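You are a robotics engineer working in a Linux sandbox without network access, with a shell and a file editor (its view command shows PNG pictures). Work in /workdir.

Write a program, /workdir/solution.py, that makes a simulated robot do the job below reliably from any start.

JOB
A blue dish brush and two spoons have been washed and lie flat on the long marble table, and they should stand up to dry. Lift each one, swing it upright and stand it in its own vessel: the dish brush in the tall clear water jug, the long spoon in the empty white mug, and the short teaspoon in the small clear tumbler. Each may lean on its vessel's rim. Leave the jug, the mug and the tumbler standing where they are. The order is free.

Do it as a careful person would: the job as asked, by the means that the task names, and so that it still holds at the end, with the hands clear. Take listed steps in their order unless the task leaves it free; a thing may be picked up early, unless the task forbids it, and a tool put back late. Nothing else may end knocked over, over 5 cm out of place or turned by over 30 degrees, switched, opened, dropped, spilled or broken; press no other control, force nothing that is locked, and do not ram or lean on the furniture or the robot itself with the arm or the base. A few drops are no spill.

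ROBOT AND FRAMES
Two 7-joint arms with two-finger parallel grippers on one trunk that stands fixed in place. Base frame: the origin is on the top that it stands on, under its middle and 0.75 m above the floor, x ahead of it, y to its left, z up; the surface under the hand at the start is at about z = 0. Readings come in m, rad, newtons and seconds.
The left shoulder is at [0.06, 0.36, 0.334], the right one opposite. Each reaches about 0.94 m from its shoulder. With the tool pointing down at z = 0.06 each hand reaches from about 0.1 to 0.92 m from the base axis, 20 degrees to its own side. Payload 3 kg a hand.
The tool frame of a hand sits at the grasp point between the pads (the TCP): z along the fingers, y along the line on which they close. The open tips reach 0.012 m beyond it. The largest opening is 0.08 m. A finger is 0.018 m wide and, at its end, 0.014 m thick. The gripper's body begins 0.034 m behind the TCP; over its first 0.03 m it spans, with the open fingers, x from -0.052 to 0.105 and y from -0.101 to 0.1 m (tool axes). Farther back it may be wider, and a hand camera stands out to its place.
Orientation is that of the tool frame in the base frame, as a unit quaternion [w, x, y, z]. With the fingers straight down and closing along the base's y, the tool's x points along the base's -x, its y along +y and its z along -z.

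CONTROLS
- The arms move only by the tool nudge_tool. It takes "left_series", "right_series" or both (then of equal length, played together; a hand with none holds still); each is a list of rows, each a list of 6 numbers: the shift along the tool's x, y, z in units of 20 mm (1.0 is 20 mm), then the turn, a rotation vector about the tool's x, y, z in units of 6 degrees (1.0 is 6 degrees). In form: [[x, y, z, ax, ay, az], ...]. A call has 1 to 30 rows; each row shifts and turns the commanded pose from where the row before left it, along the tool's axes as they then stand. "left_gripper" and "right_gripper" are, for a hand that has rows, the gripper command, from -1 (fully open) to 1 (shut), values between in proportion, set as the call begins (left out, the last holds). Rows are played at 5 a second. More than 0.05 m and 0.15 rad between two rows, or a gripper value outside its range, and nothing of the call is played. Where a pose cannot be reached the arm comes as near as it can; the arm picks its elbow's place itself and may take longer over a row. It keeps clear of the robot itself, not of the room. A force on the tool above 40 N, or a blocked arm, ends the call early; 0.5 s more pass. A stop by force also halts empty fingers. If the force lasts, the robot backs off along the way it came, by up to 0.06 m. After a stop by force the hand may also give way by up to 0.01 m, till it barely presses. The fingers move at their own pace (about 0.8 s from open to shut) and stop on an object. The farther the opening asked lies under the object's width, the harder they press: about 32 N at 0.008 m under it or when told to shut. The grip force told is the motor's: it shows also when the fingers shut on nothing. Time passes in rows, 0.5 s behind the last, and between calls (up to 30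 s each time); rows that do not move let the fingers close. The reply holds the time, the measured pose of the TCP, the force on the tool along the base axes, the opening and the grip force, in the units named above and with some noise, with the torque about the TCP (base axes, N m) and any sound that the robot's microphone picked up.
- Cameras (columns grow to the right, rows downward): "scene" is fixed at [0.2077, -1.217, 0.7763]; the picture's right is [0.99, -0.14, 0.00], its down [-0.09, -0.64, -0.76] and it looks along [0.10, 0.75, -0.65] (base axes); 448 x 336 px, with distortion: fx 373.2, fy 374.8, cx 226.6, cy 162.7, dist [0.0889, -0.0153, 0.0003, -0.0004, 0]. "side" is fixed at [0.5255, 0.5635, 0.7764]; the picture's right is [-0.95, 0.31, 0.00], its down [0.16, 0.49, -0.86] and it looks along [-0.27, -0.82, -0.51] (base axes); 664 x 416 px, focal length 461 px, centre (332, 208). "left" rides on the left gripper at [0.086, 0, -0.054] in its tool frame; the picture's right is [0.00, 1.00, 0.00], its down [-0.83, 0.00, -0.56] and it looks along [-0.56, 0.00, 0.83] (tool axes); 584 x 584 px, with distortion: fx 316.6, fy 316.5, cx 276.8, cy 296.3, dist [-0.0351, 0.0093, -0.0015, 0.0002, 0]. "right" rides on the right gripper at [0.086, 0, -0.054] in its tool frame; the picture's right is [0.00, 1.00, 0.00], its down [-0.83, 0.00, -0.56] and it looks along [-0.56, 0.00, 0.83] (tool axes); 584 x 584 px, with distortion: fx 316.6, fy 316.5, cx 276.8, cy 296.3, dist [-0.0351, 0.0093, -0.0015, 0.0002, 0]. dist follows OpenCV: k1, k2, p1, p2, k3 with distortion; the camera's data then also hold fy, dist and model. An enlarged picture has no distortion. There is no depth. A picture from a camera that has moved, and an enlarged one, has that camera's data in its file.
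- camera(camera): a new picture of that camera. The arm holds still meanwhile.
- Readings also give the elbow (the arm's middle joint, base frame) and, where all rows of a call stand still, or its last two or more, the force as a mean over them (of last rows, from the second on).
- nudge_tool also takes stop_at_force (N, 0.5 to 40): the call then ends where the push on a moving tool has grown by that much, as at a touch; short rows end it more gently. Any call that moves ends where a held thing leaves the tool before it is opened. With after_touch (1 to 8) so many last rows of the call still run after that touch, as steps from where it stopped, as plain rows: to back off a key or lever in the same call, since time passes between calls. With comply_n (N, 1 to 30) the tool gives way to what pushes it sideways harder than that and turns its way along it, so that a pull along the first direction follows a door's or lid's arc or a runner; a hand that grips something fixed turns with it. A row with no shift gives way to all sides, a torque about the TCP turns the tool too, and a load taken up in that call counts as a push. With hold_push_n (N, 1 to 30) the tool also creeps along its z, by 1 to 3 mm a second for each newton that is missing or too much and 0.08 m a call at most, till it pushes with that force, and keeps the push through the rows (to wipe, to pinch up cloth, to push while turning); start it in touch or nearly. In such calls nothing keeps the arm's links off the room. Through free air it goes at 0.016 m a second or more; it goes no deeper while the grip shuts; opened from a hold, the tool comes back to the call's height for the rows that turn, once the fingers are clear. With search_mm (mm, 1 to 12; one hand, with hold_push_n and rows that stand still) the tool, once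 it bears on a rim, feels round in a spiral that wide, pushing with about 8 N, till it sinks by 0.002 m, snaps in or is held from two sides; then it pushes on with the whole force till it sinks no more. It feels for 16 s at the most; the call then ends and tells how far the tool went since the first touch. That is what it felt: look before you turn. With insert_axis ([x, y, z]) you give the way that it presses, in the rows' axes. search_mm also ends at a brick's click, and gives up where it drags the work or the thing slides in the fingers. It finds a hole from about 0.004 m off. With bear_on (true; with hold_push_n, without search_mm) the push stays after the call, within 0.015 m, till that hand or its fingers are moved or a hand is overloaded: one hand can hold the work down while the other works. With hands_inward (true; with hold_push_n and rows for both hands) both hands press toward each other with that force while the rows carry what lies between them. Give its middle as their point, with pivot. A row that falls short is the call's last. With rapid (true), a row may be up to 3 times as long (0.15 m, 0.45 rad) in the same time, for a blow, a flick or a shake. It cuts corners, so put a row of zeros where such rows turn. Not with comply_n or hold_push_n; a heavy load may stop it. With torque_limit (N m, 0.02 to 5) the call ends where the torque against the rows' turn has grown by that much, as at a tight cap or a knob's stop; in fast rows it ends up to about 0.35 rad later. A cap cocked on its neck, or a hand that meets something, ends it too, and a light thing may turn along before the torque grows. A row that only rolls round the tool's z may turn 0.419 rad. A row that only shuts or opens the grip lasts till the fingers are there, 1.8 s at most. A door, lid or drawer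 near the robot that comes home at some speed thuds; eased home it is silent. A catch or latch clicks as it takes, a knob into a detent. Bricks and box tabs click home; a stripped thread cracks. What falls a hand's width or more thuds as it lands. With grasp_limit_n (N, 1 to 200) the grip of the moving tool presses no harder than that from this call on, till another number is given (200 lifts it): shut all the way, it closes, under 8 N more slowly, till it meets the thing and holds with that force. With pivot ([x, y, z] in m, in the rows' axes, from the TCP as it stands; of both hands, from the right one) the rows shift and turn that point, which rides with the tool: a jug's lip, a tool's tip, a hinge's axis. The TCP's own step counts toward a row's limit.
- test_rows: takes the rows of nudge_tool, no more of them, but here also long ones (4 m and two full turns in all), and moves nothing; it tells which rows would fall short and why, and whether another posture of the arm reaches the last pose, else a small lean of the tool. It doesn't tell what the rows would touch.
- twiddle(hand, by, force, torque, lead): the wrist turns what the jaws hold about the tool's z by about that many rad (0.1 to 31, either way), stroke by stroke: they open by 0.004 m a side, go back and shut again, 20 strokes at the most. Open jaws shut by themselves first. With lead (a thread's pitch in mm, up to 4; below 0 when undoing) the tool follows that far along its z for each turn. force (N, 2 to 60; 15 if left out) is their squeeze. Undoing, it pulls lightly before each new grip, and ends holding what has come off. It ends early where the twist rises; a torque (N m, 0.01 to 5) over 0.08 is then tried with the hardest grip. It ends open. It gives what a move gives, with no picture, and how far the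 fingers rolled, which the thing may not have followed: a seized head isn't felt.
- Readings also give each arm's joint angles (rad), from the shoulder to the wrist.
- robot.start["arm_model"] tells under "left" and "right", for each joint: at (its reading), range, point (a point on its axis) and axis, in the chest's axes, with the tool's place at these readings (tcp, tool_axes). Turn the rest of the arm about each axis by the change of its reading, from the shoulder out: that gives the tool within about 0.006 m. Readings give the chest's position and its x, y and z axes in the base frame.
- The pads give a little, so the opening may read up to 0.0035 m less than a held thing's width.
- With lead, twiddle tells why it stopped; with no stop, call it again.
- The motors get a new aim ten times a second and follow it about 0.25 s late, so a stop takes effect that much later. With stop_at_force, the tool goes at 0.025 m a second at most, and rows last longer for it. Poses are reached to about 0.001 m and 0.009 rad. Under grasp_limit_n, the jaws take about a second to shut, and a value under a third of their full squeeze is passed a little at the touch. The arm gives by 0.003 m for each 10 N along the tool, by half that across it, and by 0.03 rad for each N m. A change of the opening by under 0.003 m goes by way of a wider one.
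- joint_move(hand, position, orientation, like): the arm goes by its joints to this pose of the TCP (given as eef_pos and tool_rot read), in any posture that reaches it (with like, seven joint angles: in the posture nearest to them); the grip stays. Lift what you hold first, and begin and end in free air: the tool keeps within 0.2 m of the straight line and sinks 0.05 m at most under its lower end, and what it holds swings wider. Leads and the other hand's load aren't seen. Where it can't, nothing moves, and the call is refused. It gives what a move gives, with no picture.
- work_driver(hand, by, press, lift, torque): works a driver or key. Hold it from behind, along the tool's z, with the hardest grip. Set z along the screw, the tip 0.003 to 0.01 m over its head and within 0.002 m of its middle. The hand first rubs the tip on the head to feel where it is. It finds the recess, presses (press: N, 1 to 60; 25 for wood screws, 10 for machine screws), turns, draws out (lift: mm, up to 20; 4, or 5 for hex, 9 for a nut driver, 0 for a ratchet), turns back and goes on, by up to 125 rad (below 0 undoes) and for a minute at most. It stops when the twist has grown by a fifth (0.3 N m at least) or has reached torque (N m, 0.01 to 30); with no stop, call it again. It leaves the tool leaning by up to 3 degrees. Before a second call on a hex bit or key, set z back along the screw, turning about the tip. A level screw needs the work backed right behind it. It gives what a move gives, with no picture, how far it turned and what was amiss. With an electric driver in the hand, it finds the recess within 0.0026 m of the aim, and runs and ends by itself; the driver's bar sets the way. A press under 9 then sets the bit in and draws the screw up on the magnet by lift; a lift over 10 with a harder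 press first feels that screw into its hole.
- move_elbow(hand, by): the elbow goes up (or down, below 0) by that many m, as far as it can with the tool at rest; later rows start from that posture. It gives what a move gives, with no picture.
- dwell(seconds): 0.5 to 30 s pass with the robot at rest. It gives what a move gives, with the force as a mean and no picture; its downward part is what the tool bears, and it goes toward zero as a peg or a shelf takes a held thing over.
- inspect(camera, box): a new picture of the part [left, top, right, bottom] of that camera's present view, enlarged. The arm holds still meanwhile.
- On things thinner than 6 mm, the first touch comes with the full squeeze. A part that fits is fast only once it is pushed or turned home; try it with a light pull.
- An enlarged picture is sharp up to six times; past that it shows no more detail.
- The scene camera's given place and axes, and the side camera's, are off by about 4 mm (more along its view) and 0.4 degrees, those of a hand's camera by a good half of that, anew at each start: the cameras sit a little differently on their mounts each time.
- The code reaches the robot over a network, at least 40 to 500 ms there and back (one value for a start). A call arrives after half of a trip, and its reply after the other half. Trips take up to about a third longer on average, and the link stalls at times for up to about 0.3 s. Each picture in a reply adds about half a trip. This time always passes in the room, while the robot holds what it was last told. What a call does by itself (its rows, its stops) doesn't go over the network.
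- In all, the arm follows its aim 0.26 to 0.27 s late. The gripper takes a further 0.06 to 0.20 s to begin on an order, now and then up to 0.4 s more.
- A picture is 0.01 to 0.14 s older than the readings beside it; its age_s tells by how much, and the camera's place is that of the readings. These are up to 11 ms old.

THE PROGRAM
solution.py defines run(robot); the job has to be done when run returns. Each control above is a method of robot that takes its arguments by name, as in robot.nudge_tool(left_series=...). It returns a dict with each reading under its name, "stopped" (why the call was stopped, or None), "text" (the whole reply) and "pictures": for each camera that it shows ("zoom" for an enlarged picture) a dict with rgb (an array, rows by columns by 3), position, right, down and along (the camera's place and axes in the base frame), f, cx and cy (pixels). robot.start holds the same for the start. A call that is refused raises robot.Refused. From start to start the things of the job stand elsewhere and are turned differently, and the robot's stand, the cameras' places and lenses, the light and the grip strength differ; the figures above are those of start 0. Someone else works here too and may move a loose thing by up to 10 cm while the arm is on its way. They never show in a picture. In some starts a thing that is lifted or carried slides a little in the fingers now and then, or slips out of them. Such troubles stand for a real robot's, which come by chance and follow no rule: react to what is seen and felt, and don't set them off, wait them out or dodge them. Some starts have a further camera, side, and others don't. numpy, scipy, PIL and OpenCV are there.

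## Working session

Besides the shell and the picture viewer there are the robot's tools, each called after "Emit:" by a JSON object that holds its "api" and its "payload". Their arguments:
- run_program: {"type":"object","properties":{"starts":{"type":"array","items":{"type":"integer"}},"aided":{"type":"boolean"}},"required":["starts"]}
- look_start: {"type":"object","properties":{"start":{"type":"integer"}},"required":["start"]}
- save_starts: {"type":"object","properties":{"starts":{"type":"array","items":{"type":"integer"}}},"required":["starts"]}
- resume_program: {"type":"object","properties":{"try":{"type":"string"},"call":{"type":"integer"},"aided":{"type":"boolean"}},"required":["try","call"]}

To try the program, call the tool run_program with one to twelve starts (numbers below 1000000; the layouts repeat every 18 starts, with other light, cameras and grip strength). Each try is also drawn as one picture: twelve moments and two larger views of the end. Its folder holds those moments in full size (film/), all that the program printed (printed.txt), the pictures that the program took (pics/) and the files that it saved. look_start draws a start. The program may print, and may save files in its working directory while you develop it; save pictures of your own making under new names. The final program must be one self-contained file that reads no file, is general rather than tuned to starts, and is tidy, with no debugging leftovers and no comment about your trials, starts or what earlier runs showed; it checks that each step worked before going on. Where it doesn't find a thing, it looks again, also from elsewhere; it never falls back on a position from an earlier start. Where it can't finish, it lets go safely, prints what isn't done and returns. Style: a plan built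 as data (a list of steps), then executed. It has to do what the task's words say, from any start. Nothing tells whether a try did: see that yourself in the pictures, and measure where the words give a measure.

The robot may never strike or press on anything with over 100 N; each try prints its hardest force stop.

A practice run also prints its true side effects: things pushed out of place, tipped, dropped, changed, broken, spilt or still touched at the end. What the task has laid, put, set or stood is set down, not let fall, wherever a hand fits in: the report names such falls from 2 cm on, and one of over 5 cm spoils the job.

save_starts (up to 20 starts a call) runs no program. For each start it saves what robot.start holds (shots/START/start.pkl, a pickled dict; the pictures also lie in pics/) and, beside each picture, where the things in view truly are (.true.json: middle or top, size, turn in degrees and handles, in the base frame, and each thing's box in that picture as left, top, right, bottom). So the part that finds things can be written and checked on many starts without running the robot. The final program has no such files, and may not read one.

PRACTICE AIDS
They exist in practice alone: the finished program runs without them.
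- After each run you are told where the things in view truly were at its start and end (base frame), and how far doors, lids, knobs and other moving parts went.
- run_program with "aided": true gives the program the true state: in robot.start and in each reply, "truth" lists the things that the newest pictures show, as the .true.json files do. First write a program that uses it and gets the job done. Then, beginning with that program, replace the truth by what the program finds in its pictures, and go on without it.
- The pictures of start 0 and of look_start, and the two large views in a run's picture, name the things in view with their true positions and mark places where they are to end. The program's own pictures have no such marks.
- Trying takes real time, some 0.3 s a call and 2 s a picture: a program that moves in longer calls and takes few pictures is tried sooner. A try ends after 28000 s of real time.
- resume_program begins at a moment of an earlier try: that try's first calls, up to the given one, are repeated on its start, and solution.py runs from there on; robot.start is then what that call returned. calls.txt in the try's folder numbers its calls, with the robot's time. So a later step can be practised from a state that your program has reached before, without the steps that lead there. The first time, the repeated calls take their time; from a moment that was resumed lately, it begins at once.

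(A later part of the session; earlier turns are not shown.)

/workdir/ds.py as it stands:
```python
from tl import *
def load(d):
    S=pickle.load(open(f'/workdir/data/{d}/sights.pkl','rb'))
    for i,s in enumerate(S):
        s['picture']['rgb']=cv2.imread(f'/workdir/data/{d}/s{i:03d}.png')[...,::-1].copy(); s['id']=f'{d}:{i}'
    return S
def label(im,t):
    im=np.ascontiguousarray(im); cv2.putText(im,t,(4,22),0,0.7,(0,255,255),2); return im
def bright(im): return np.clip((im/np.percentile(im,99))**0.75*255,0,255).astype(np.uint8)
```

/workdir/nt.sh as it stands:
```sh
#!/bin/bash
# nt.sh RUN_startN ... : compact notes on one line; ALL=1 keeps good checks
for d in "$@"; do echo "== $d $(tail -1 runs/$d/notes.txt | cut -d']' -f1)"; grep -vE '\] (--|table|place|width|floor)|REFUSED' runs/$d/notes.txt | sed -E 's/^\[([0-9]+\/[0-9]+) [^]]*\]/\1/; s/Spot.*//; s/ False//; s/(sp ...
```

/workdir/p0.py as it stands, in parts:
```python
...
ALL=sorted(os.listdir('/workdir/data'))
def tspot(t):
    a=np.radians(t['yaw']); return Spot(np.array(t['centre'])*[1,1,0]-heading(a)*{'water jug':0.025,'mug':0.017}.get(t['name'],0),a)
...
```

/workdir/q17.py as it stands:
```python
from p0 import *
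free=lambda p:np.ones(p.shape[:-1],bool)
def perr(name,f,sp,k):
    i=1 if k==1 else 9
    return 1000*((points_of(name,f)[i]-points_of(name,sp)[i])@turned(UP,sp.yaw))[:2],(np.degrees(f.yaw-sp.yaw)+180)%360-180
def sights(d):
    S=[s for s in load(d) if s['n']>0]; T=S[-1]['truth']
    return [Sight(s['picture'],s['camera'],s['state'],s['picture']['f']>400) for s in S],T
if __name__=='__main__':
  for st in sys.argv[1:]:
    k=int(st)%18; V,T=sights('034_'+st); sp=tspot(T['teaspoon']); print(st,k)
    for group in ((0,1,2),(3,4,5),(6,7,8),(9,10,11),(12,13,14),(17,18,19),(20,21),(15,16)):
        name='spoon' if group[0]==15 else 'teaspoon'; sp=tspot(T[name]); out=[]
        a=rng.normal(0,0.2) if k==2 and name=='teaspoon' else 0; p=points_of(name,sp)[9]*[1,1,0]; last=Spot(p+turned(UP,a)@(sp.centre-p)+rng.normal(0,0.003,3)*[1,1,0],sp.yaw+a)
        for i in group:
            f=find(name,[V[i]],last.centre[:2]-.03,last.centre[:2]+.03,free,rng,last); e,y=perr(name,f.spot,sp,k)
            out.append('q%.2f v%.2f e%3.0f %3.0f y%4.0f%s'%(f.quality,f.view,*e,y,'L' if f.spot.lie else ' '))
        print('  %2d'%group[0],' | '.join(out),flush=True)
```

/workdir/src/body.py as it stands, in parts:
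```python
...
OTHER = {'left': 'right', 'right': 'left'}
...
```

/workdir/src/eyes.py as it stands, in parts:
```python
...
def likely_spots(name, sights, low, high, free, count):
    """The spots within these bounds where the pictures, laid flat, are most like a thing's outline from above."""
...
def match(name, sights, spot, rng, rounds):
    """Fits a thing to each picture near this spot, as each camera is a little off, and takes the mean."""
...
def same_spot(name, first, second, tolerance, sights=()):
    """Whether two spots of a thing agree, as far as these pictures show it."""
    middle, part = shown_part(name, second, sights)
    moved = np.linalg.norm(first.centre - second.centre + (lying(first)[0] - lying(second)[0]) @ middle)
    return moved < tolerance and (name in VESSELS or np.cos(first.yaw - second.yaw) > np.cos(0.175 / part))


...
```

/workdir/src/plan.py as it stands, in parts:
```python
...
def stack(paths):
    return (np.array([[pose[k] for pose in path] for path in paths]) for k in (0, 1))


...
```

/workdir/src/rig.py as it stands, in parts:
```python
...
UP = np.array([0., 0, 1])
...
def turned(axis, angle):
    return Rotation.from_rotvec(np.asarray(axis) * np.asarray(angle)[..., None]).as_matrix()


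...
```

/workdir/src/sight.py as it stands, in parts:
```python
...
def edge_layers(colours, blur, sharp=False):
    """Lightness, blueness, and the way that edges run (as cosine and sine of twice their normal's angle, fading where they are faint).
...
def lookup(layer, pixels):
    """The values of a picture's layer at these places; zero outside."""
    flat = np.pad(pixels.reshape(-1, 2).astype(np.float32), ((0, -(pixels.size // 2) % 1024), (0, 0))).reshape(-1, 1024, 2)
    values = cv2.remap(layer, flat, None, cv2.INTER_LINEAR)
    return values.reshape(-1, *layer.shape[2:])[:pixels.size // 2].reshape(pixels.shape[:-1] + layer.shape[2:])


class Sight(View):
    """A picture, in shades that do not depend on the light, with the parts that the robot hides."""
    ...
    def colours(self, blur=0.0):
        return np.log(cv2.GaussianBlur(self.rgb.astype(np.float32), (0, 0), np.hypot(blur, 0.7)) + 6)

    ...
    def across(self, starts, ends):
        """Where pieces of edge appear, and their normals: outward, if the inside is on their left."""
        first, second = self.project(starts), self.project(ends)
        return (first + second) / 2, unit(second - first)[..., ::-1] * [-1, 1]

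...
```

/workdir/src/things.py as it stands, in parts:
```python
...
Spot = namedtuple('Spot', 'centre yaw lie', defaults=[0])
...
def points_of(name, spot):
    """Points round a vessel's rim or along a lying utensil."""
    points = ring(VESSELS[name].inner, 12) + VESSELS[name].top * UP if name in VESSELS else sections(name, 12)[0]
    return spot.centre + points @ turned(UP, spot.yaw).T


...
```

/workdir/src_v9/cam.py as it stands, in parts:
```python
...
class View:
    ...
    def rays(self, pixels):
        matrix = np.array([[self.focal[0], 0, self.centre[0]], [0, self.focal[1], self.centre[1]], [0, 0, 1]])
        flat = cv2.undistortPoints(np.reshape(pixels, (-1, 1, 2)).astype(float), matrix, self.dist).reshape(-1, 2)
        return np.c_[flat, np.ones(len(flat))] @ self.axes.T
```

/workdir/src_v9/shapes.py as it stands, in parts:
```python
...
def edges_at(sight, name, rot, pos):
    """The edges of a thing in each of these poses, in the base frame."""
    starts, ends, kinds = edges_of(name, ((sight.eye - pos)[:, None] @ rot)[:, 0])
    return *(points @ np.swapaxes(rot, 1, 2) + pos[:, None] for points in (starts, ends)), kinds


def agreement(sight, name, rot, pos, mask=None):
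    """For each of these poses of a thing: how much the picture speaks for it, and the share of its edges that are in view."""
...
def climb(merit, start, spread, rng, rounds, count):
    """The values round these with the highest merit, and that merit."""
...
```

```bash
cd /workdir; cat q26.py; python3 q26.py 036_243 34 35 36 37 38 40; sed -n 60,75p runs/036_start236/notes.txt | cut -c1-200; python3 rl.py 036_start236 268 276 teaspoon | cut -c1-260
```

```text
from p0 import *
S=load(sys.argv[1]); ims=[label(cv2.resize(bright(S[int(i)]['picture']['rgb']),(320,320),interpolation=cv2.INTER_AREA),i) for i in sys.argv[2:]]
while len(ims)%4: ims.append(0*ims[0])
cv2.imwrite('/tmp/a.png',np.vstack([np.hstack(ims[i:i+4]) for i in range(0,len(ims),4)])[...,::-1])
[239/61 411s 691M] seat teaspoon 1 0.43 [21. 15. -8.  0.] e 53 2 -10
[239/61 411s 691M] recheck tumbler False 0.883 1.134 e 3 1
[242/62 416s 691M] seat teaspoon 2 0.369 [21. 15. -9. -1.] e 52 2 -10
[247/63 425s 691M] recheck tumbler False 0.71 1.391 e 2 1
[250/63 432s 691M] floor -0.001
[257/65 442s 691M] stands teaspoon 0
[257/65 442s 691M] SETBACK the teaspoon is not seen in the tumbler
[258/65 450s 691M] shift left spoon (2.73, 0.011, -0.175, 1.0, 0.209) skim Spot(centre=array([-0.021,  0.198,  0.   ]), yaw=np.float64(0.40317290078008755), lie=0) 16.082
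[269/66 463s 691M] recheck spoon False 0.972 0.696 e -2 2 0
[273/67 468s 691M] recheck spoon False 0.811 0.696 e 0 2 -0
[274/67 470s 691M] STOP nudge_tool stopped in row 1 (left hand): the force on the tool passed its limit at 40 N (the readings are from after the stop); the commanded pose is now the measured one
[274/67 470s 691M] width 0.006 None
[279/68 477s 691M] recheck spoon False 0.945 0.8 e 2 5 1
[279/68 477s 691M] guess spoon 0.65 1 e 29 23 -25
[287/69 487s 691M] close spoon False 0.818 1.166 e -2 5 1
[287/69 487s 691M] guess spoon 0.819 1.166 e -2 5 1
268 test_r l rows 30 g None f None 
       teaspoon [-0.454, 0.267, 0.007] yaw -63.0 tilt 13 {'foot_top_z': [-0.003, 0.018]}
269 camera l 
       teaspoon [-0.454, 0.267, 0.007] yaw -63.0 tilt 13 {'foot_top_z': [-0.003, 0.018]}
270 nudge_ l rows 9 g None f 4 t 490.5 p [-0.079  0.096  0.034] w 0.0357 ff 0.1 F [0.1, 0.2, -0.6] q 
       teaspoon [-0.454, 0.267, 0.007] yaw -63.0 tilt 13 {'foot_top_z': [-0.003, 0.018]}
271 nudge_ l rows 4 g None f 3 t 492.3 p [-0.079  0.096  0.017] w 0.0357 ff 0.1 F [0.0, 0.0, -0.9] q 
       teaspoon [-0.454, 0.267, 0.007] yaw -63.0 tilt 13 {'foot_top_z': [-0.003, 0.018]}
272 nudge_ l rows 2 g None f 3 t 493.6 p [-0.079  0.096  0.015] w 0.0357 ff 0.0 F [0.1, -0.7, -0.8] q 
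       teaspoon [-0.454, 0.267, 0.007] yaw -63.0 tilt 13 {'foot_top_z': [-0.003, 0.018]}
273 camera l 
       teaspoon [-0.454, 0.267, 0.007] yaw -63.0 tilt 13 {'foot_top_z': [-0.003, 0.018]}
274 nudge_ l rows 3 g 1.0 f None t 496.5 p [-0.079  0.097  0.016] w 0.0059 ff 0.0 F [0.0, 0.5, 0.7] q  STOP stopped in row 1 (left hand): the force on the tool passed its limit a
       teaspoon [-0.454, 0.267, 0.007] yaw -63.0 tilt 13 {'foot_top_z': [-0.003, 0.018]}
275 nudge_ l rows 16 g None f None t 500.6 p [-0.098  0.165  0.019] w 0.0059 ff 0.0 F [-0.4, -0.5, 0.2] q 
       teaspoon [-0.454, 0.267, 0.007] yaw -63.0 tilt 13 {'foot_top_z': [-0.003, 0.018]}
276 nudge_ l rows 2 g None f 3 t 502.0 p [-0.098  0.165  0.015] w 0.0059 ff 0.0 F [-0.6, 0.4, -0.6] q 
       teaspoon [-0.454, 0.267, 0.007] yaw -63.0 tilt 13 {'foot_top_z': [-0.003, 0.018]}
```

View /tmp/a.png

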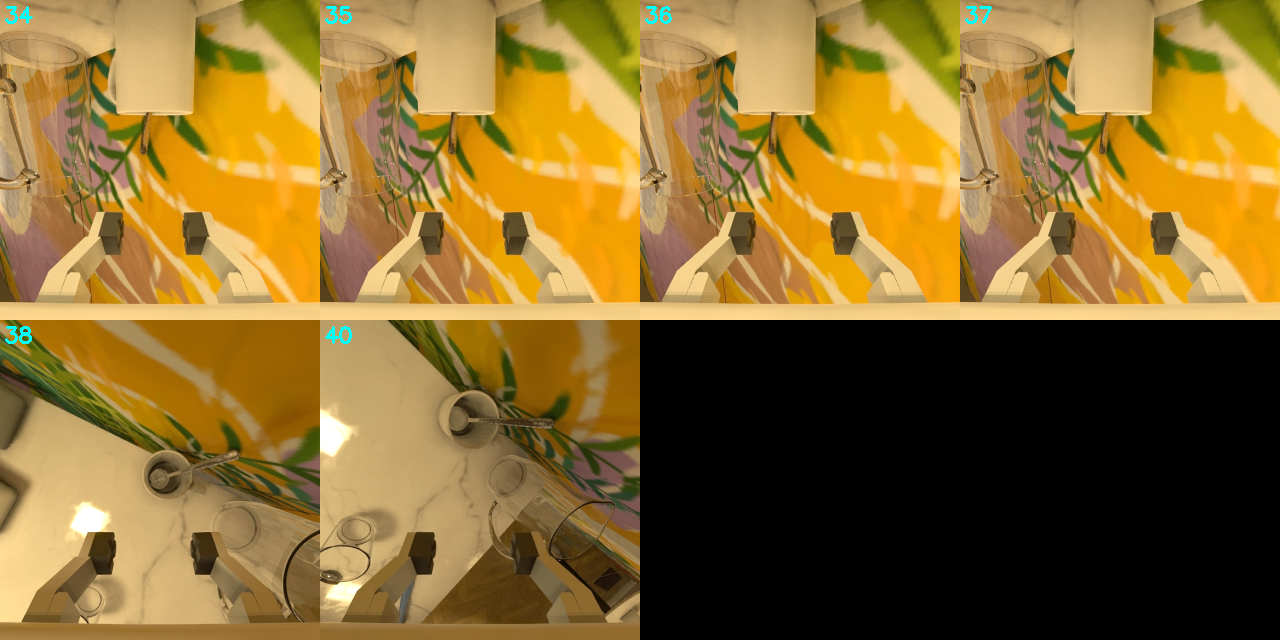

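```bash
cd /workdir; sed -n 8,24p runs/036_start243/notes.txt | cut -c1-130;  sed -n 45,56p runs/036_start243/notes.txt | cut -c1-130; W=110 N=150 ./nt.sh 036_start236
```

```text
[50/13 71s 247M] guess dish brush 1.02 2.826 e -1 0 0
[53/14 76s 247M] close dish brush False 0.961 1.179 e -0 0 0
[53/14 81s 247M] guess spoon 0.876 2.905 e 1 1 1
[56/15 86s 247M] close spoon False 0.893 1.225 e -0 1 1
[56/15 91s 251M] guess teaspoon 0.691 1.493 e 0 5 -2
[60/17 102s 251M] close teaspoon True 0.754 0.868 e -1 -1 -1
[60/17 112s 653M] drag left teaspoon 3.77 [0.007 0.505 0.028] [ 0.552 -0.587 -0.592] [-0.111  0.046  0.   ]
[66/19 123s 653M] recheck teaspoon True 0.83 0.904 e 0 0 0
[69/21 127s 653M] recheck teaspoon True 0.836 0.852 e 0 -1 1
[72/21 129s 653M] touch -0.001
[73/21 133s 653M] dragged [-0.111  0.046 -0.   ] -0.001 None
[74/21 134s 653M] guess teaspoon 0.65 1 e 0 -0 1
[78/22 138s 653M] close teaspoon False 0.893 1.394 e -0 1 1
[78/22 138s 653M] guess teaspoon 0.892 1.394 e -0 1 1
[81/23 142s 653M] close teaspoon False 0.873 1.5 e -1 0 0
[81/23 143s 653M] SETBACK the teaspoon is better left till there is more room
[82/23 149s 653M] shift right spoon (0.62, 0.076, 0.349, -1.0, 0.0) skim Spot(centre=array([-0.143,  0.286,  0.   ]), yaw=np.float
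[200/41 283s 653M] stands spoon 12
[200/41 283s 653M] guess spoon 0.65 1 e 43 3 131 lie 0/55
[206/42 287s 653M] close spoon False 0.154 1.177 e 40 39 4 lie 0/55
[206/42 288s 653M] guess spoon 0.43 1.028 e 93 -133 -52 lie 0/55
[212/43 295s 653M] guess spoon 0.419 1.713 e 94 -137 -53 lie 0/55
[214/44 300s 653M] guess spoon 0.398 2.288 e 94 -138 -53 lie 0/55
[217/45 305s 653M] guess spoon 0.572 1.541 e 215 -219 -44 lie 0/55
[221/46 312s 653M] guess spoon 0.582 0.385 e 691 365 144 lie 0/55
[229/48 321s 653M] close spoon True 0.99 0.852 e 690 394 134 lie 0/55
[233/50 325s 653M] close spoon True 0.729 0.891 e 690 389 136 lie 0/55
[233/50 328s 653M] SETBACK the spoon is better left till there is more room
[234/50 336s 653M] shift left dish brush (0.62, 0.099, 0.349, 1.0, 0.0) skim Spot(centre=array([-0.132,  0.625,  0.   ]), yaw=np.f
== 036_start236 [1099/196 2034s 1006M
64/15 guess tsp .74 1.54 e 9 22 -18|77/17 drag left tsp 7.92 [-0.14  .41  .04] [-0.20 -0.85 -0.47 ] [0.06 .14 .   ]|94/21 touch -0.00|96/21 dragged [ .06  .14 -0.   ] -0.00 None|101/22 close tsp .57 1.18 e 7 5 1|101/22 guess tsp .57 1.18 e 8 5 1|105/23 guess tsp .54 2.01 e 6 3 1|108/24 guess tsp .55 2.74 e 7 4 1|111/25 guess tsp .59 .70 e -151 366 152|114/26 guess tsp .61 .24 e -298 708 141|117/27 guess tsp .68 2.58 e -46 39 -116|121/29 close tspZ .75 .64 e -51 1 -179|127/31 close tspZ .63 .74 e -47 -0 177|127/31 lift left tsp (0.6, .02, .78, 1.0, .0) 2.79|134/33 recheck tspZ .83 .74 e -49 -0 180|137/35 !! the tsp is not where it was|139/35 guess tsp .65 1 e -49 -0 180|143/37 close tspZ .84 .68 e -47 -1 -176|143/37 lift left tsp (0.6, .02, .78, 1.0, .0) 4.74|161/39 recheck tspZ .72 .74 e -51 -0 179|164/41 recheck tspZ .82 .69 e -53 -1 179|168/42 !! the tsp is not where it was|170/42 guess tsp .65 1 e -53 -6 -177|183/45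 close tsp .56 1.5 e 3 -1 -1|183/45 guess tsp .58 1.13 e -53 -0 179|188/47 close tspZ .85 .74 e -57 -7 -172|188/47 lift left tsp (2.03, .01, .87, 1.0, .0) 5.39|200/49 recheck tspZ .70 .74 e -55 -5 -175|203/51 recheck tspZ .77 .69 e -51 -2 -179|207/52 recheck tsp .87 .74 e -57 -2 -178|208/52 !! the fingers shut beside the tsp|210/52 guess tsp .65 1 e -46 -3 -177|213/54 close tspZ .75 .55 e -48 -5 -174|213/54 lift left tsp (2.03, .01, .87, 1.0, .0) 5.71|220/56 recheck tspZ .84 .74 e -43 -1 -180|223/58 recheck tspZ .86 .69 e -45 -1 -179|227/59 recheck tsp .77 .74 e -43 -0 -179|230/60 seat tsp 1 .70 [ 22.  22. 128.   4.] e 50 -12 15|239/61 seat tsp 1 .43 [21. 15. -8.  .] e 53 2 -10|242/62 seat tsp 2 .36 [21. 15. -9. -1.] e 52 2 -10|257/65 stands tsp 0|257/65 !! the tsp is not seen in the tumbler|258/65 shift left spoon (2.73, .01, -0.17, 1.0, .20) skim |274/67 STOP nudge_tool in row 1 the force on the tool passed its limit at 40 N (the readings are from after th|279/68 guess spoon .65 1 e 29 23 -25|324/74 shift left spoon (1.17, .03, -0.17, -1.0, .0) skim |339/75 recheck spoon .56 1.31 e 0 1 1|349/77 recheck spoon .47 1.5 e 2 1 -0|349/77 shift left spoon (1.45, .02, -0.17, -1.0, .0) skim |353/78 recheck spoon .43 1.21 e 3 2 -1|363/80 recheck spoon .57 1.42 e 4 2 -1|363/80 lift left spoon (0.0, .06, .78, 1.0, .0) 3.8|383/84 seat spoon 1 .92 [59. 43. -1. -0.] e 2 0 -1|392/85 seat spoon 1 .88 [ 57.  48. 177.   .] e 3 -0 2|392/85 recheck mug .46 .54 e -1 2|395/86 seat spoon 2 .77 [ 57.  48. 178.   .] e 4 -0 3|410/89 stands spoon 215|413/91 stands tsp 0|418/93 stands tsp 24|423/95 stands tsp 44|423/95 guess tsp .65 1 e 28 -23 6|432/97 drag right tsp 5.01 [-0.46  .25   .05] [-0.71  .02 -0.69] [ .03 -0.01  .   ]|461/98 recheck tsp .59 1.5 e 0 1 2|463/99 recheck tsp .60 1.24 e 7 10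 -6|467/99 touch -0.00|468/99 dragged [ .03 -0.01 -0.   ] -0.00 None|469/99 guess tsp .65 1 e 6 9 -6|472/100 close tsp .54 1.31 e 3 5 -0|472/100 guess tsp .54 1.31 e 2 5 -1|478/102 drag right tsp 6.25 [-0.42  .22  .04] [-0.51 -0.04 -0.85] [ .03 -0.01  .   ]|493/104 touch -0.00|494/104 dragged [ .03 -0.01 -0.   ] -0.00 None|499/105 drag right tsp 5.22 [-0.32  .17  .02] [-0.02 -0.32 -0.94] [0.04 .   .  ]|513/106 recheck tsp .49 .74 e -2 8 -8|515/107 recheck tsp .56 .64 e -5 6 -3|518/107 touch -0.00|519/107 dragged [ .04  .   -0.  ] -0.00 None|520/107 guess tsp .65 1 e 6 21 -3|525/109 drag right tsp 5.56 [-0.36  .21  .05 ] [-0.75  -0.03 -0.66 ] [ .03 -0.01  .   ]|533/110 doubt tumbler .11 1.5|533/110 recheck tsp .58 1.5 e -1 4 4|539/111 touch -0.00|540/111 dragged [ .03 -0.01 -0.   ] -0.00 None|548/113 !! the tsp is better left till there is more room|549/113 !! the brush is better left till there is more room|550/113 shift right tsp (1.12, .05, .0, 1.0, .20) skim |565/115 recheck tsp .60 1.5 e 1 -1 4|571/116 guess tsp .65 1 e -1 12 22|583/118 shift right tsp (2.37, .05, -0.17, -1.0, -0.41) skim |602/121 recheck tsp .56 .90 e 1 -2 -0|602/121 guess tsp .65 1 e -3 -12 -21|609/123 shift right tsp (1.45, .06, -0.17, -1.0, -0.20) skim |614/124 recheck tsp .60 1.29 e 0 -1 1|624/126 shift right tsp (1.52, .07, -0.0, -1.0, .20) skim |638/129 shift right tsp (0.77, .07, -0.17, -1.0, .0) skim |652/132 shift left tsp (0.12, .05, .0, 1.0, .0) skim |683/135 !! there is no room to lift the tsp|684/135 shift left brush (0.37, .09, .17, -1.0, .0) HIGH |707/136 recheck brush .73 1.11 e 57 -0 -178|707/136 !! the brush is not where it was|708/136 shift right tsp (1.12, .05, -0.0, -1.0, .20) skim |739/137 recheck tsp .61 1.5 e 2 4 1|743/138 recheck tsp .53 1.00 e 3 -1 -2|749/139 guess tsp .65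 1 e -0 7 22|763/143 shift left tsp (2.12, .05, .0, 1.0, .41) skim |792/146 guess tsp .65 1 e -4 10 22|808/150 shift right tsp (2.2, .06, -0.0, -1.0, .41) skim |838/153 shift right tsp (1.52, .07, -0.0, -1.0, .20) skim |852/156 shift right tsp (0.77, .07, -0.17, -1.0, .0) skim |866/159 shift right tsp (0.77, .07, -0.17, -1.0, .0) skim |880/162 !! there is no room to lift the tsp|881/162 guess brush .65 1 e 94 -9 0|884/163 close brush .20 1.19 e 96 -7 0|892/164 shift left brush (0.37, .09, .17, -1.0, .0) HIGH |934/167 shift left brush (1.17, .05, .17, 1.0, .0) skim |949/169 recheck brush .96 .85 e -8 -1 1|955/170 lift left brush (0.0, .02, .78, 1.0, .0) 4.16|974/174 seat brush 1 1.06 [27. 46. -0.  1.] e -1 -0 1|983/175 seat brush 1 .80 [27. 46. -0.  .] e -1 -0 1|986/176 seat brush 2 .74 [27. 46. -0.  .] e -2 -0 1|1001/179 stands brush 255|1001/179 shift right tsp (0.77, .07, -0.17, -1.0, .0) skim |1031/182 shift right tsp (0.12, .05, -0.0, -1.0, .0) skim |1041/184 recheck tsp .44 1.21 e 5 2 3|1048/185 lift right tsp (1.6, .02, .68, 1.0, .0) 4.24|1068/189 seat tsp 1 1.09 [22. 49. 17.  2.] e 0 -0 -1|1077/190 seat tsp 1 .80 [22. 49. 19.  2.] e -0 -0 -1|1080/191 seat tsp 2 .74 [22. 49. 18.  2.] e 0 -1 -1|1095/194 stands tsp 33|1095/194 !! the tsp is not seen in the tumbler|1099/196 stands tsp 122|1099/196 !! the tsp stands already|
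```

```bash
cd /workdir; ls runs/036_start236 | grep -v '^s[0-9]'; cat q25.py; cat p0.py; python3 q25.py 036_236 teaspoon 22 28 29 31 33 45 52 60
```

```text
calls.txt
film
film.png
log.jsonl
notes.txt
pics
printed.txt
sights.pkl
solution.py
from p0 import *
ims=[]; name='teaspoon'
for a in sys.argv[1:]:
    if a in UTENSILS or a in VESSELS: name=a; continue
    if '_' in a: S=load(a); d=a; continue
    s=S[int(a)]; v=Sight(s['picture'],s['camera'],s['state'],s['picture']['f']>330); im=bright(v.rgb).copy(); im[v.shown==0]=im[v.shown==0]*0.75
    R,p=lying(tspot(s['truth'][name])); cv2.polylines(im,[v.project(corners(v,name,R[None],p[None])).round().astype(np.int32)],True,(0,255,0),1)
    ims.append(label(cv2.resize(im,(420,420),interpolation=cv2.INTER_AREA),d+':'+a))
while len(ims)%3 and len(ims)>3: ims.append(0*ims[0])
cv2.imwrite('/tmp/a.png',np.vstack([np.hstack(ims[i:i+3]) for i in range(0,len(ims),3)])[...,::-1])
import sys,time
from ds import *
globals().update(src('kin','cam','body','rig','things','plan','room','sight','shapes','eyes'))
def sights_of(S,why='survey'): return [Sight(s['picture'],s['camera'],s['state']) for s in S if why in s['why'] and 'look' in s['why']]
ALL=sorted(os.listdir('/workdir/data'))
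def tspot(t):
    a=np.radians(t['yaw']); return Spot(np.array(t['centre'])*[1,1,0]-heading(a)*{'water jug':0.025,'mug':0.017}.get(t['name'],0),a)
def crop(v,pts,pad=12,size=320,lines=(),gain=True):
    p=v.project(pts); c=(p.min(0)+p.max(0))/2; h=np.ptp(p,axis=0).max()/2+pad; k=size/(2*h)
    M=np.array([[k,0,size/2-k*c[0]],[0,k,size/2-k*c[1]]])
    im=cv2.warpAffine(bright(v.rgb) if gain else v.rgb,M,(size,size),flags=cv2.INTER_CUBIC)
    for col,l in lines:
        for q in v.project(np.reshape(l,(-1,3)))@M[:,:2].T+M[:,2]: cv2.circle(im,tuple(np.round(q*16).astype(int).tolist()),14,col,-1,cv2.LINE_AA,4)
    return im
rng=np.random.default_rng(0)
def poses(x): return turned(UP,x[:,2]),np.c_[x[:,:2],0*x[:,0]]
def fit1(v,name,sp,spread=(0.003,0.003,0.03)):
    x=climb(lambda x:agreement(v,name,*poses(x))[0],np.r_[sp.centre[:2],sp.yaw],np.array(spread),rng,6,100)[0]
    return x,[a[0] for a in agreement(v,name,*poses(x[None]))]
def corners(v,name,rot,pos): return edges_at(v,name,rot,pos)[0][0]
def spose(s):
    st=s['state']; a=s['camera']; return Rotation.from_quat(np.roll(st[a+'_tool_rot'],-1)).as_matrix(),np.array(st[a+'_eef_pos'])
def true_seat(name,t,pose,old):
    from scipy.optimize import least_squares
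    R,p=pose; c=R.T@(t['centre']-p); h=R.T@(t['handles'][0]-p)
    cx,cz,hu,hz={'spoon':(-0.0014,0.009,-0.026,0.008),'teaspoon':(-0.001,0.007,-0.019,0.007),'dish brush':(0,0.02,-0.065,0.013)}[name]
    def miss(x):
        H=seated(name,Seat(x[0],x[1],0,0,old.pivot+[x[2],0,0])); return np.r_[H[1]+H[0]@[cx,0,cz]-c,H[1]+H[0]@[hu+cx,0,hz]-h,0.3*x[2]]
    x=least_squares(miss,[old.back,old.pitch,0]).x
    return Seat(x[0],x[1],0.,0.,old.pivot+[x[2],0,0])
```

View /tmp/a.png

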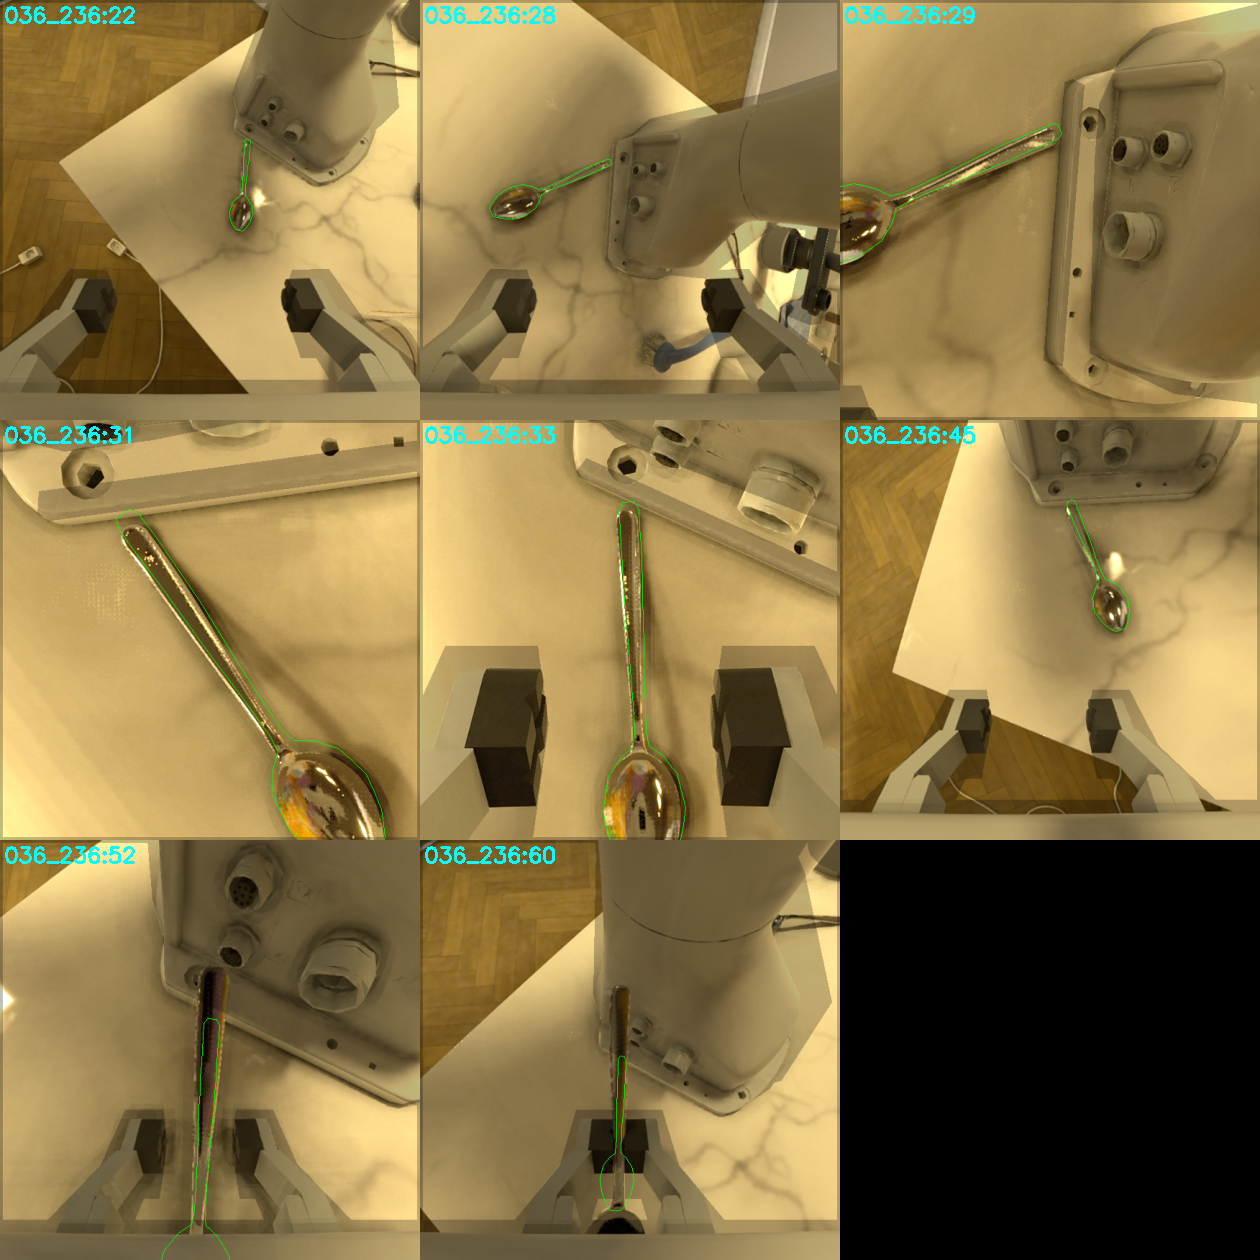

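```bash
cd /workdir; cat q20.py; cat ds.py | head -30; cat > q30.py <<'E'
from p0 import *
import pickle
n=0
for d in ALL:
    if d<'034': continue
    S=pickle.load(open(f'data/{d}/sights.pkl','rb'))
    z=[i for i,s in enumerate(S) if s['picture']['f']>330 and s['camera'] in OTHER]
    print(d,len(z),end='; ')
E
python3 q30.py; python3 q26.py 036_243 46 47 48 50
```

```text
from q17 import *
for st in sys.argv[1:]:
    k=int(st)%18; V,T=sights('034_'+st); out=[]
    for i,v in enumerate(V):
        if not v.enlarged or i==16: continue
        sp=tspot(T['teaspoon']); f=find('teaspoon',[v],sp.centre[:2]-.03,sp.centre[:2]+.03,free,rng,sp); e,y=perr('teaspoon',f.spot,sp,k); s='%2d x%.1f T q%.2f v%.2f e%3.0f %3.0f %3.0f'%(i,v.focal[0]/316,f.quality,f.view,*e,y)
        for n in('teaspoon','spoon'):
            R,p=lying(tspot(T[n])); v.hide(edges_at(v,n,R[None],p[None])[0][0]); c=[v.project(edges_at(v,n,R[None],p[None])[0][0]).round().astype(np.int32)]; cv2.polylines(v.shown,c,True,0,40)
        best=max((find('teaspoon',[v],c[:2]-.03,c[:2]+.03,free,rng,Spot(c,rng.uniform(0,7))) for c in sp.centre+np.vstack([0*UP,ring(0.05,4)])),key=lambda f:f.quality*(f.view>0.18))
        print(st,k,s,' F q%.2f v%.2f'%(best.quality,best.view),flush=True)
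from tl import *
def load(d):
    S=pickle.load(open(f'/workdir/data/{d}/sights.pkl','rb'))
    for i,s in enumerate(S):
        s['picture']['rgb']=cv2.imread(f'/workdir/data/{d}/s{i:03d}.png')[...,::-1].copy(); s['id']=f'{d}:{i}'
    return S
def label(im,t):
    im=np.ascontiguousarray(im); cv2.putText(im,t,(4,22),0,0.7,(0,255,255),2); return im
def bright(im): return np.clip((im/np.percentile(im,99))**0.75*255,0,255).astype(np.uint8)
034_117 14; 034_146 13; 034_163 14; 034_181 14; 034_182 14; 034_200 14; 034_207 14; 034_218 14; 035_117 6; 035_146 14; 035_163 22; 035_164 16; 035_182 12; 035_200 16; 035_207 6; 035_218 6; 036_225 3; 036_226 16; 036_227 6; 036_228 0; 036_235 8; 036_236 17; 036_243 14; 036_254 6; 
```

View /tmp/a.png

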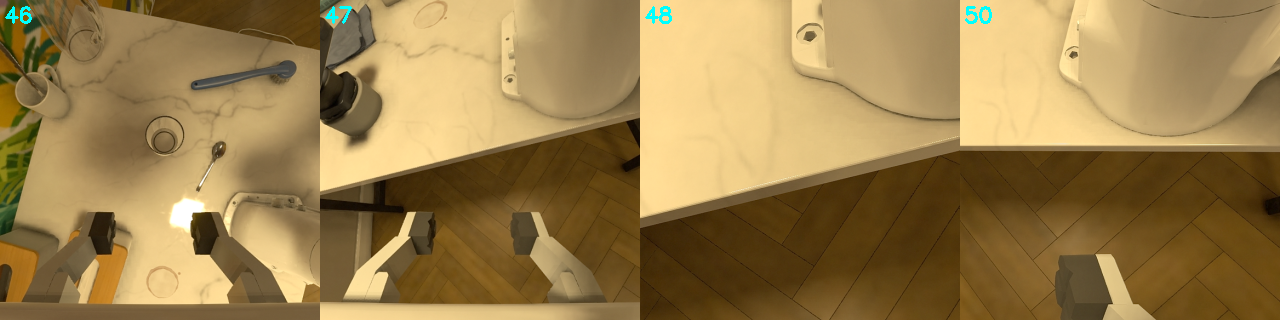

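```bash
cd /workdir; cp -r src src_v10; cat > q31.py <<'E'
from p0 import *
import pickle
part=int(sys.argv[1]); out=[]
for d in [d for d in ALL if d>='034'][part::2]:
    S=load(d); z=[i for i,s in enumerate(S) if s['picture']['f']>330 and s['camera'] in OTHER]
    if d<'036': z=z[::2]
    for i in z:
        s=S[i]; v=Sight(s['picture'],s['camera'],s['state'],True)
        ray=v.rays(np.array([[292.,292]]))[0]; c=v.eye-ray*v.eye[2]/ray[2]
        for name in ('teaspoon','spoon'):
            if name not in s['truth']: continue
            t=s['truth'][name]; sp=tspot(t); free=lambda p:np.ones(p.shape[:-1],bool)
            spots=likely_spots(name,[v],c[:2]-0.11,c[:2]+0.11,free,14)
            rough=sorted((match(name,[v],p,rng,1) for p in spots),key=lambda f:(f.quality-0.4)*f.view)
            fine=[match(name,[v],f.spot,rng,5) for f in [f for f in rough if f.view>0.3][-5:]]
            fs=[(False,f) for f in fine if not same_spot(name,f.spot,sp,0.014,[v])]
            if t['centre'][2]<0.02 and t['tilt']<30:
                f=match(name,[v],sp,rng,5)
                if f.view>0.3: fs.append((True,f))
            out+=[(d,i,name,ok,f.quality,f.view,tuple(f.spot)) for ok,f in fs]
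    print(d,len(out),flush=True)
pickle.dump(out,open(f'zf{part}.pkl','wb'))
E
export OMP_NUM_THREADS=1; (timeout 560 python3 q31.py 0 > /tmp/o0 2>&1 &) ; time timeout 560 python3 q31.py 1 | tail -2; sleep 5; tail -2 /tmp/o0
```

```text
036_236 548
036_254 577
036_235 311
036_243 429
real	1m28.972s
user	1m24.704s
sys	0m1.060s
```

```bash
cd /workdir; cat > q32.py <<'E'
from p0 import *
import pickle
F=pickle.load(open('zf0.pkl','rb'))+pickle.load(open('zf1.pkl','rb'))
out=[]; last=None
for d,i,name,ok,q,view,sp in F:
    if last is None or last[0]!=d: S=load(d)
    if last!=(d,i):
        s=S[i]; v=Sight(s['picture'],s['camera'],s['state'],True); col=v.colours(); L={}
        other=s['truth']
    last=(d,i); sp=Spot(*sp)
    # refit incl. height
    def rate(x): return agreement(v,name,turned(UP,x[:,3]),x[:,:3])
    x=climb(lambda x:(lambda a:a[0]-0.25*a[1])(rate(x)),np.r_[sp.centre,sp.yaw],np.array([.0005,.0005,.0015,.003]),rng,5,90)[0]
    st,en,_=edges_at(v,name,turned(UP,x[None,3]),x[None,:3]); mid,nor=v.across(st,en); mid,nor=mid[0],nor[0]
    scale=v.focal[0]/np.median(np.linalg.norm(st[0]-v.eye,axis=-1)); blur=round(scale/900)
    if blur not in L:
        lay=edge_layers(col,blur,True)
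        det=col-cv2.GaussianBlur(col,(0,0),2); gx,gy=(cv2.Sobel(det,-1,k,1-k,scale=1/8) for k in (1,0))
        e=cv2.GaussianBlur((gx*gx+gy*gy).mean(-1),(0,0),blur)
        L[blur]=np.dstack([lay,np.sqrt(e)]).astype(np.float32)
    offs=np.array([-4,-3,-2,-1,0,1,2,3,4,6])*blur
    P=np.stack([np.concatenate([lookup(np.ascontiguousarray(L[blur][...,:4]),mid+o*nor),lookup(np.ascontiguousarray(L[blur][...,4]),mid+o*nor)[:,None]],-1) for o in offs],1)
    on_other=min(np.linalg.norm(points_of(name,sp)[:,None,:2]-points_of(n,tspot(other[n]))[None,:,:2],axis=-1).min() for n in ('spoon','teaspoon','dish brush') if n in other)
    out.append(dict(d=d,i=i,name=name,ok=ok,q=q,view=view,sp=tuple(sp),P=P,nor=nor,shown=lookup(v.shown,mid),blur=blur,near=on_other,mid=mid,light=np.percentile(col.mean(-1),75),noise=np.percentile(L[blur][...,4],30)))
pickle.dump(out,open('zF.pkl','wb'))
T=[o for o in out if o['ok']]; N=[o for o in out if not o['ok'] and o['near']>0.01]; M=[o for o in out if not o['ok'] and o['near']<=0.01]
for n,g in (('true',T),('false',N),('on',M)): print(n,len(g),np.percentile([o['q'] for o in g],[0,5,25,50,75,95,100]).round(2))
print(np.percentile([o['noise'] for o in out],[0,10,50,90,100]))
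E
export OMP_NUM_THREADS=1; time python3 q32.py
```

```text
true 130 [0.47 0.6  0.68 0.78 0.87 1.08 1.22]
false 402 [0.03 0.21 0.4  0.56 0.74 0.95 1.14]
on 474 [-0.01  0.15  0.37  0.55  0.71  0.84  1.02]
[0.002 0.003 0.004 0.006 0.008]
real	1m22.362s
user	1m20.064s
sys	0m1.519s
```

```bash
cd /workdir; cat > q33.py <<'E'
import pickle,numpy as np
from scipy.optimize import minimize
O=pickle.load(open('zF.pkl','rb')); O=[o for o in O if o['view']>0.45]
def feats(o):
    P,n=o['P'],o['nor']; on=P[:,4]
    al=lambda p:p[:,2]*(2*n[:,0]**2-1)+p[:,3]*2*n.prod(-1)
    stg=lambda p:np.hypot(p[:,2],p[:,3]); en=lambda p,f=0.007:p[:,4]**2/(p[:,4]**2+f*f)
    step=P[:,6,0]-P[:,2,0]; step3=P[:,7,0]-P[:,1,0]
    return dict(al=al(on),o2=stg(P[:,6]),o3=stg(P[:,7]),o4=stg(P[:,8]),o6=stg(P[:,9]),i2=stg(P[:,2]),i3=stg(P[:,1]),
      eo3=en(P[:,7]),eo4=en(P[:,8]),ei2=en(P[:,2]),eon=en(on),rel4=np.tanh(np.log((on[:,4]+1e-4)/(P[:,8,4]+1e-4))),rel3=np.tanh(np.log((on[:,4]+1e-4)/(P[:,7,4]+1e-4))),
      faint=np.tanh(step/0.1),dark=np.tanh(step/0.4),absf=np.tanh(abs(step)/0.1),absd=np.tanh(abs(step)/0.4),
      line=np.tanh((np.minimum(P[:,6,0],P[:,2,0])-on[:,0])/0.15),lit=np.clip(P[:,8,0]-o['light']+0.3,-1,0),al2=al(P[:,6]),al4=al(P[:,8]))
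for o in O: o['f']=feats(o)
opp=np.roll(np.arange(54)[::-1],-1)
K=list(O[0]['f']); X=np.array([[o['f'][k] for k in K] for o in O]); W=np.array([o['shown']*o['shown'][opp] for o in O]).astype(float)
y=np.array([o['ok'] for o in O]); on=np.array([o['near']<=0.01 for o in O])&~y; fa=~y&~on
def Q(s): s=s-0.8*np.maximum(s-s[:,opp],0); return (s*W).sum(1)/(W.sum(1)+4)
g=lambda k:X[:,K.index(k)]
def rep(n,q):
    t=np.percentile(q[y],[5,10,50]); print('%-26s T5/10/50 %s  false>T10 %3d >T5 %3d of %d; on>T10 %3d of %d; top false %s'%(n,t.round(2),(q[fa]>t[1]).sum(),(q[fa]>t[0]).sum(),fa.sum(),(q[on]>t[1]).sum(),on.sum(),np.sort(q[fa])[-5:].round(2)))
if __name__=='__main__':
    rep('al',Q(g('al')))
    for k in K[1:]:
        best=min((((lambda q:(q[fa][None]>q[y][:,None]).mean())(Q(g('al')+w*g(k))),w) for w in (-2,-1,-.6,-.3,.3,.6,1,2,5)))
        rep('al%+.1f %s auc %.3f'%(best[1],k,best[0]),Q(g('al')+best[1]*g(k)))
E
python3 q33.py
```

```text
al                         T5/10/50 [0.39 0.42 0.53]  false>T10 154 >T5 182 of 375; on>T10 169 of 409; top false [0.73 0.73 0.74 0.75 0.76]
al+5.0 o2 auc 0.207        T5/10/50 [1.93 2.04 2.64]  false>T10 132 >T5 150 of 375; on>T10 187 of 409; top false [4.02 4.07 4.17 4.55 4.74]
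al+2.0 o3 auc 0.202        T5/10/50 [0.89 0.92 1.18]  false>T10 135 >T5 142 of 375; on>T10 186 of 409; top false [1.73 1.76 1.9  2.06 2.07]
al+1.0 o4 auc 0.222        T5/10/50 [0.61 0.63 0.78]  false>T10 152 >T5 160 of 375; on>T10 176 of 409; top false [1.12 1.13 1.16 1.25 1.27]
al-0.3 o6 auc 0.230        T5/10/50 [0.31 0.34 0.44]  false>T10 167 >T5 199 of 375; on>T10 172 of 409; top false [0.63 0.63 0.64 0.65 0.68]
al-1.0 i2 auc 0.031        T5/10/50 [-0.08 -0.06  0.02]  false>T10  29 >T5  36 of 375; on>T10  69 of 409; top false [0.04 0.06 0.06 0.07 0.1 ]
al-1.0 i3 auc 0.035        T5/10/50 [-0.06 -0.03  0.05]  false>T10  34 >T5  41 of 375; on>T10  86 of 409; top false [0.09 0.09 0.11 0.11 0.13]
al+0.6 eo3 auc 0.211       T5/10/50 [0.74 0.77 0.9 ]  false>T10 146 >T5 165 of 375; on>T10 172 of 409; top false [1.19 1.19 1.2  1.22 1.25]
al-0.3 eo4 auc 0.229       T5/10/50 [0.21 0.24 0.35]  false>T10 154 >T5 182 of 375; on>T10 170 of 409; top false [0.5  0.51 0.53 0.53 0.55]
al+5.0 ei2 auc 0.194       T5/10/50 [4.1  4.23 4.84]  false>T10 219 >T5 254 of 375; on>T10 177 of 409; top false [5.05 5.05 5.07 5.07 5.07]
al+5.0 eon auc 0.147       T5/10/50 [4.13 4.27 4.81]  false>T10 143 >T5 171 of 375; on>T10 136 of 409; top false [5.03 5.06 5.06 5.07 5.12]
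al+5.0 rel4 auc 0.071      T5/10/50 [2.88 3.15 4.04]  false>T10  77 >T5  98 of 375; on>T10  85 of 409; top false [4.35 4.37 4.43 4.46 4.48]
al+5.0 rel3 auc 0.089      T5/10/50 [2.56 2.8  3.64]  false>T10  88 >T5 121 of 375; on>T10  87 of 409; top false [4.14 4.2  4.21 4.25 4.41]
al+0.3 faint auc 0.213     T5/10/50 [0.39 0.44 0.6 ]  false>T10 165 >T5 203 of 375; on>T10 207 of 409; top false [0.84 0.85 0.85 0.87 0.9 ]
al+0.3 dark auc 0.178      T5/10/50 [0.42 0.45 0.58]  false>T10 141 >T5 170 of 375; on>T10 182 of 409; top false [0.75 0.77 0.78 0.8  0.82]
al+1.0 absf auc 0.205      T5/10/50 [1.03 1.08 1.26]  false>T10 152 >T5 171 of 375; on>T10 176 of 409; top false [1.58 1.58 1.59 1.61 1.61]
al+1.0 absd auc 0.211      T5/10/50 [0.77 0.82 1.01]  false>T10 149 >T5 173 of 375; on>T10 190 of 409; top false [1.49 1.49 1.51 1.53 1.55]
al+0.3 line auc 0.201      T5/10/50 [0.23 0.28 0.4 ]  false>T10 160 >T5 214 of 375; on>T10 179 of 409; top false [0.54 0.54 0.54 0.55 0.6 ]
al+0.6 lit auc 0.079       T5/10/50 [0.23 0.29 0.42]  false>T10  72 >T5 107 of 375; on>T10 180 of 409; top false [0.54 0.55 0.59 0.61 0.61]
al+5.0 al2 auc 0.173       T5/10/50 [1.38 1.44 2.08]  false>T10 123 >T5 132 of 375; on>T10 198 of 409; top false [3.47 3.54 3.58 3.9  4.26]
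al-0.3 al4 auc 0.231       T5/10/50 [0.36 0.39 0.48]  false>T10 156 >T5 186 of 375; on>T10 135 of 409; top false [0.64 0.64 0.66 0.66 0.68]
```

```bash
cd /workdir; cat > q34.py <<'E'
from p0 import *
import q33
def sheet(idx,vals):
    ims=[]; cache={}
    for j in idx:
        o=q33.O[j]; im=bright(cv2.imread(f"data/{o['d']}/s{o['i']:03d}.png")[...,::-1]).copy()
        for p,w in zip(o['mid'],q33.W[j]):
            if w: cv2.circle(im,tuple(p.round().astype(int).tolist()),3,(0,255,0),-1)
        ims.append(label(cv2.resize(im,(212,212),interpolation=cv2.INTER_AREA),'%s:%d %.2f'%(o['d'][4:],o['i'],vals[j])))
    while len(ims)%6: ims.append(0*ims[0])
    cv2.imwrite('/tmp/a.png',np.vstack([np.hstack(ims[i:i+6]) for i in range(0,len(ims),6)])[...,::-1])
def tops(q,mask,n=24):
    seen={}
    for j in np.argsort(-q):
        if mask[j]: seen.setdefault((q33.O[j]['d'],q33.O[j]['i']),j)
    return list(seen.values())[:n]
if __name__=='__main__':
    q=q33.Q(q33.g('al')); sheet(tops(q,q33.fa),q)
E
python3 q34.py
```

```text
(no output)
```

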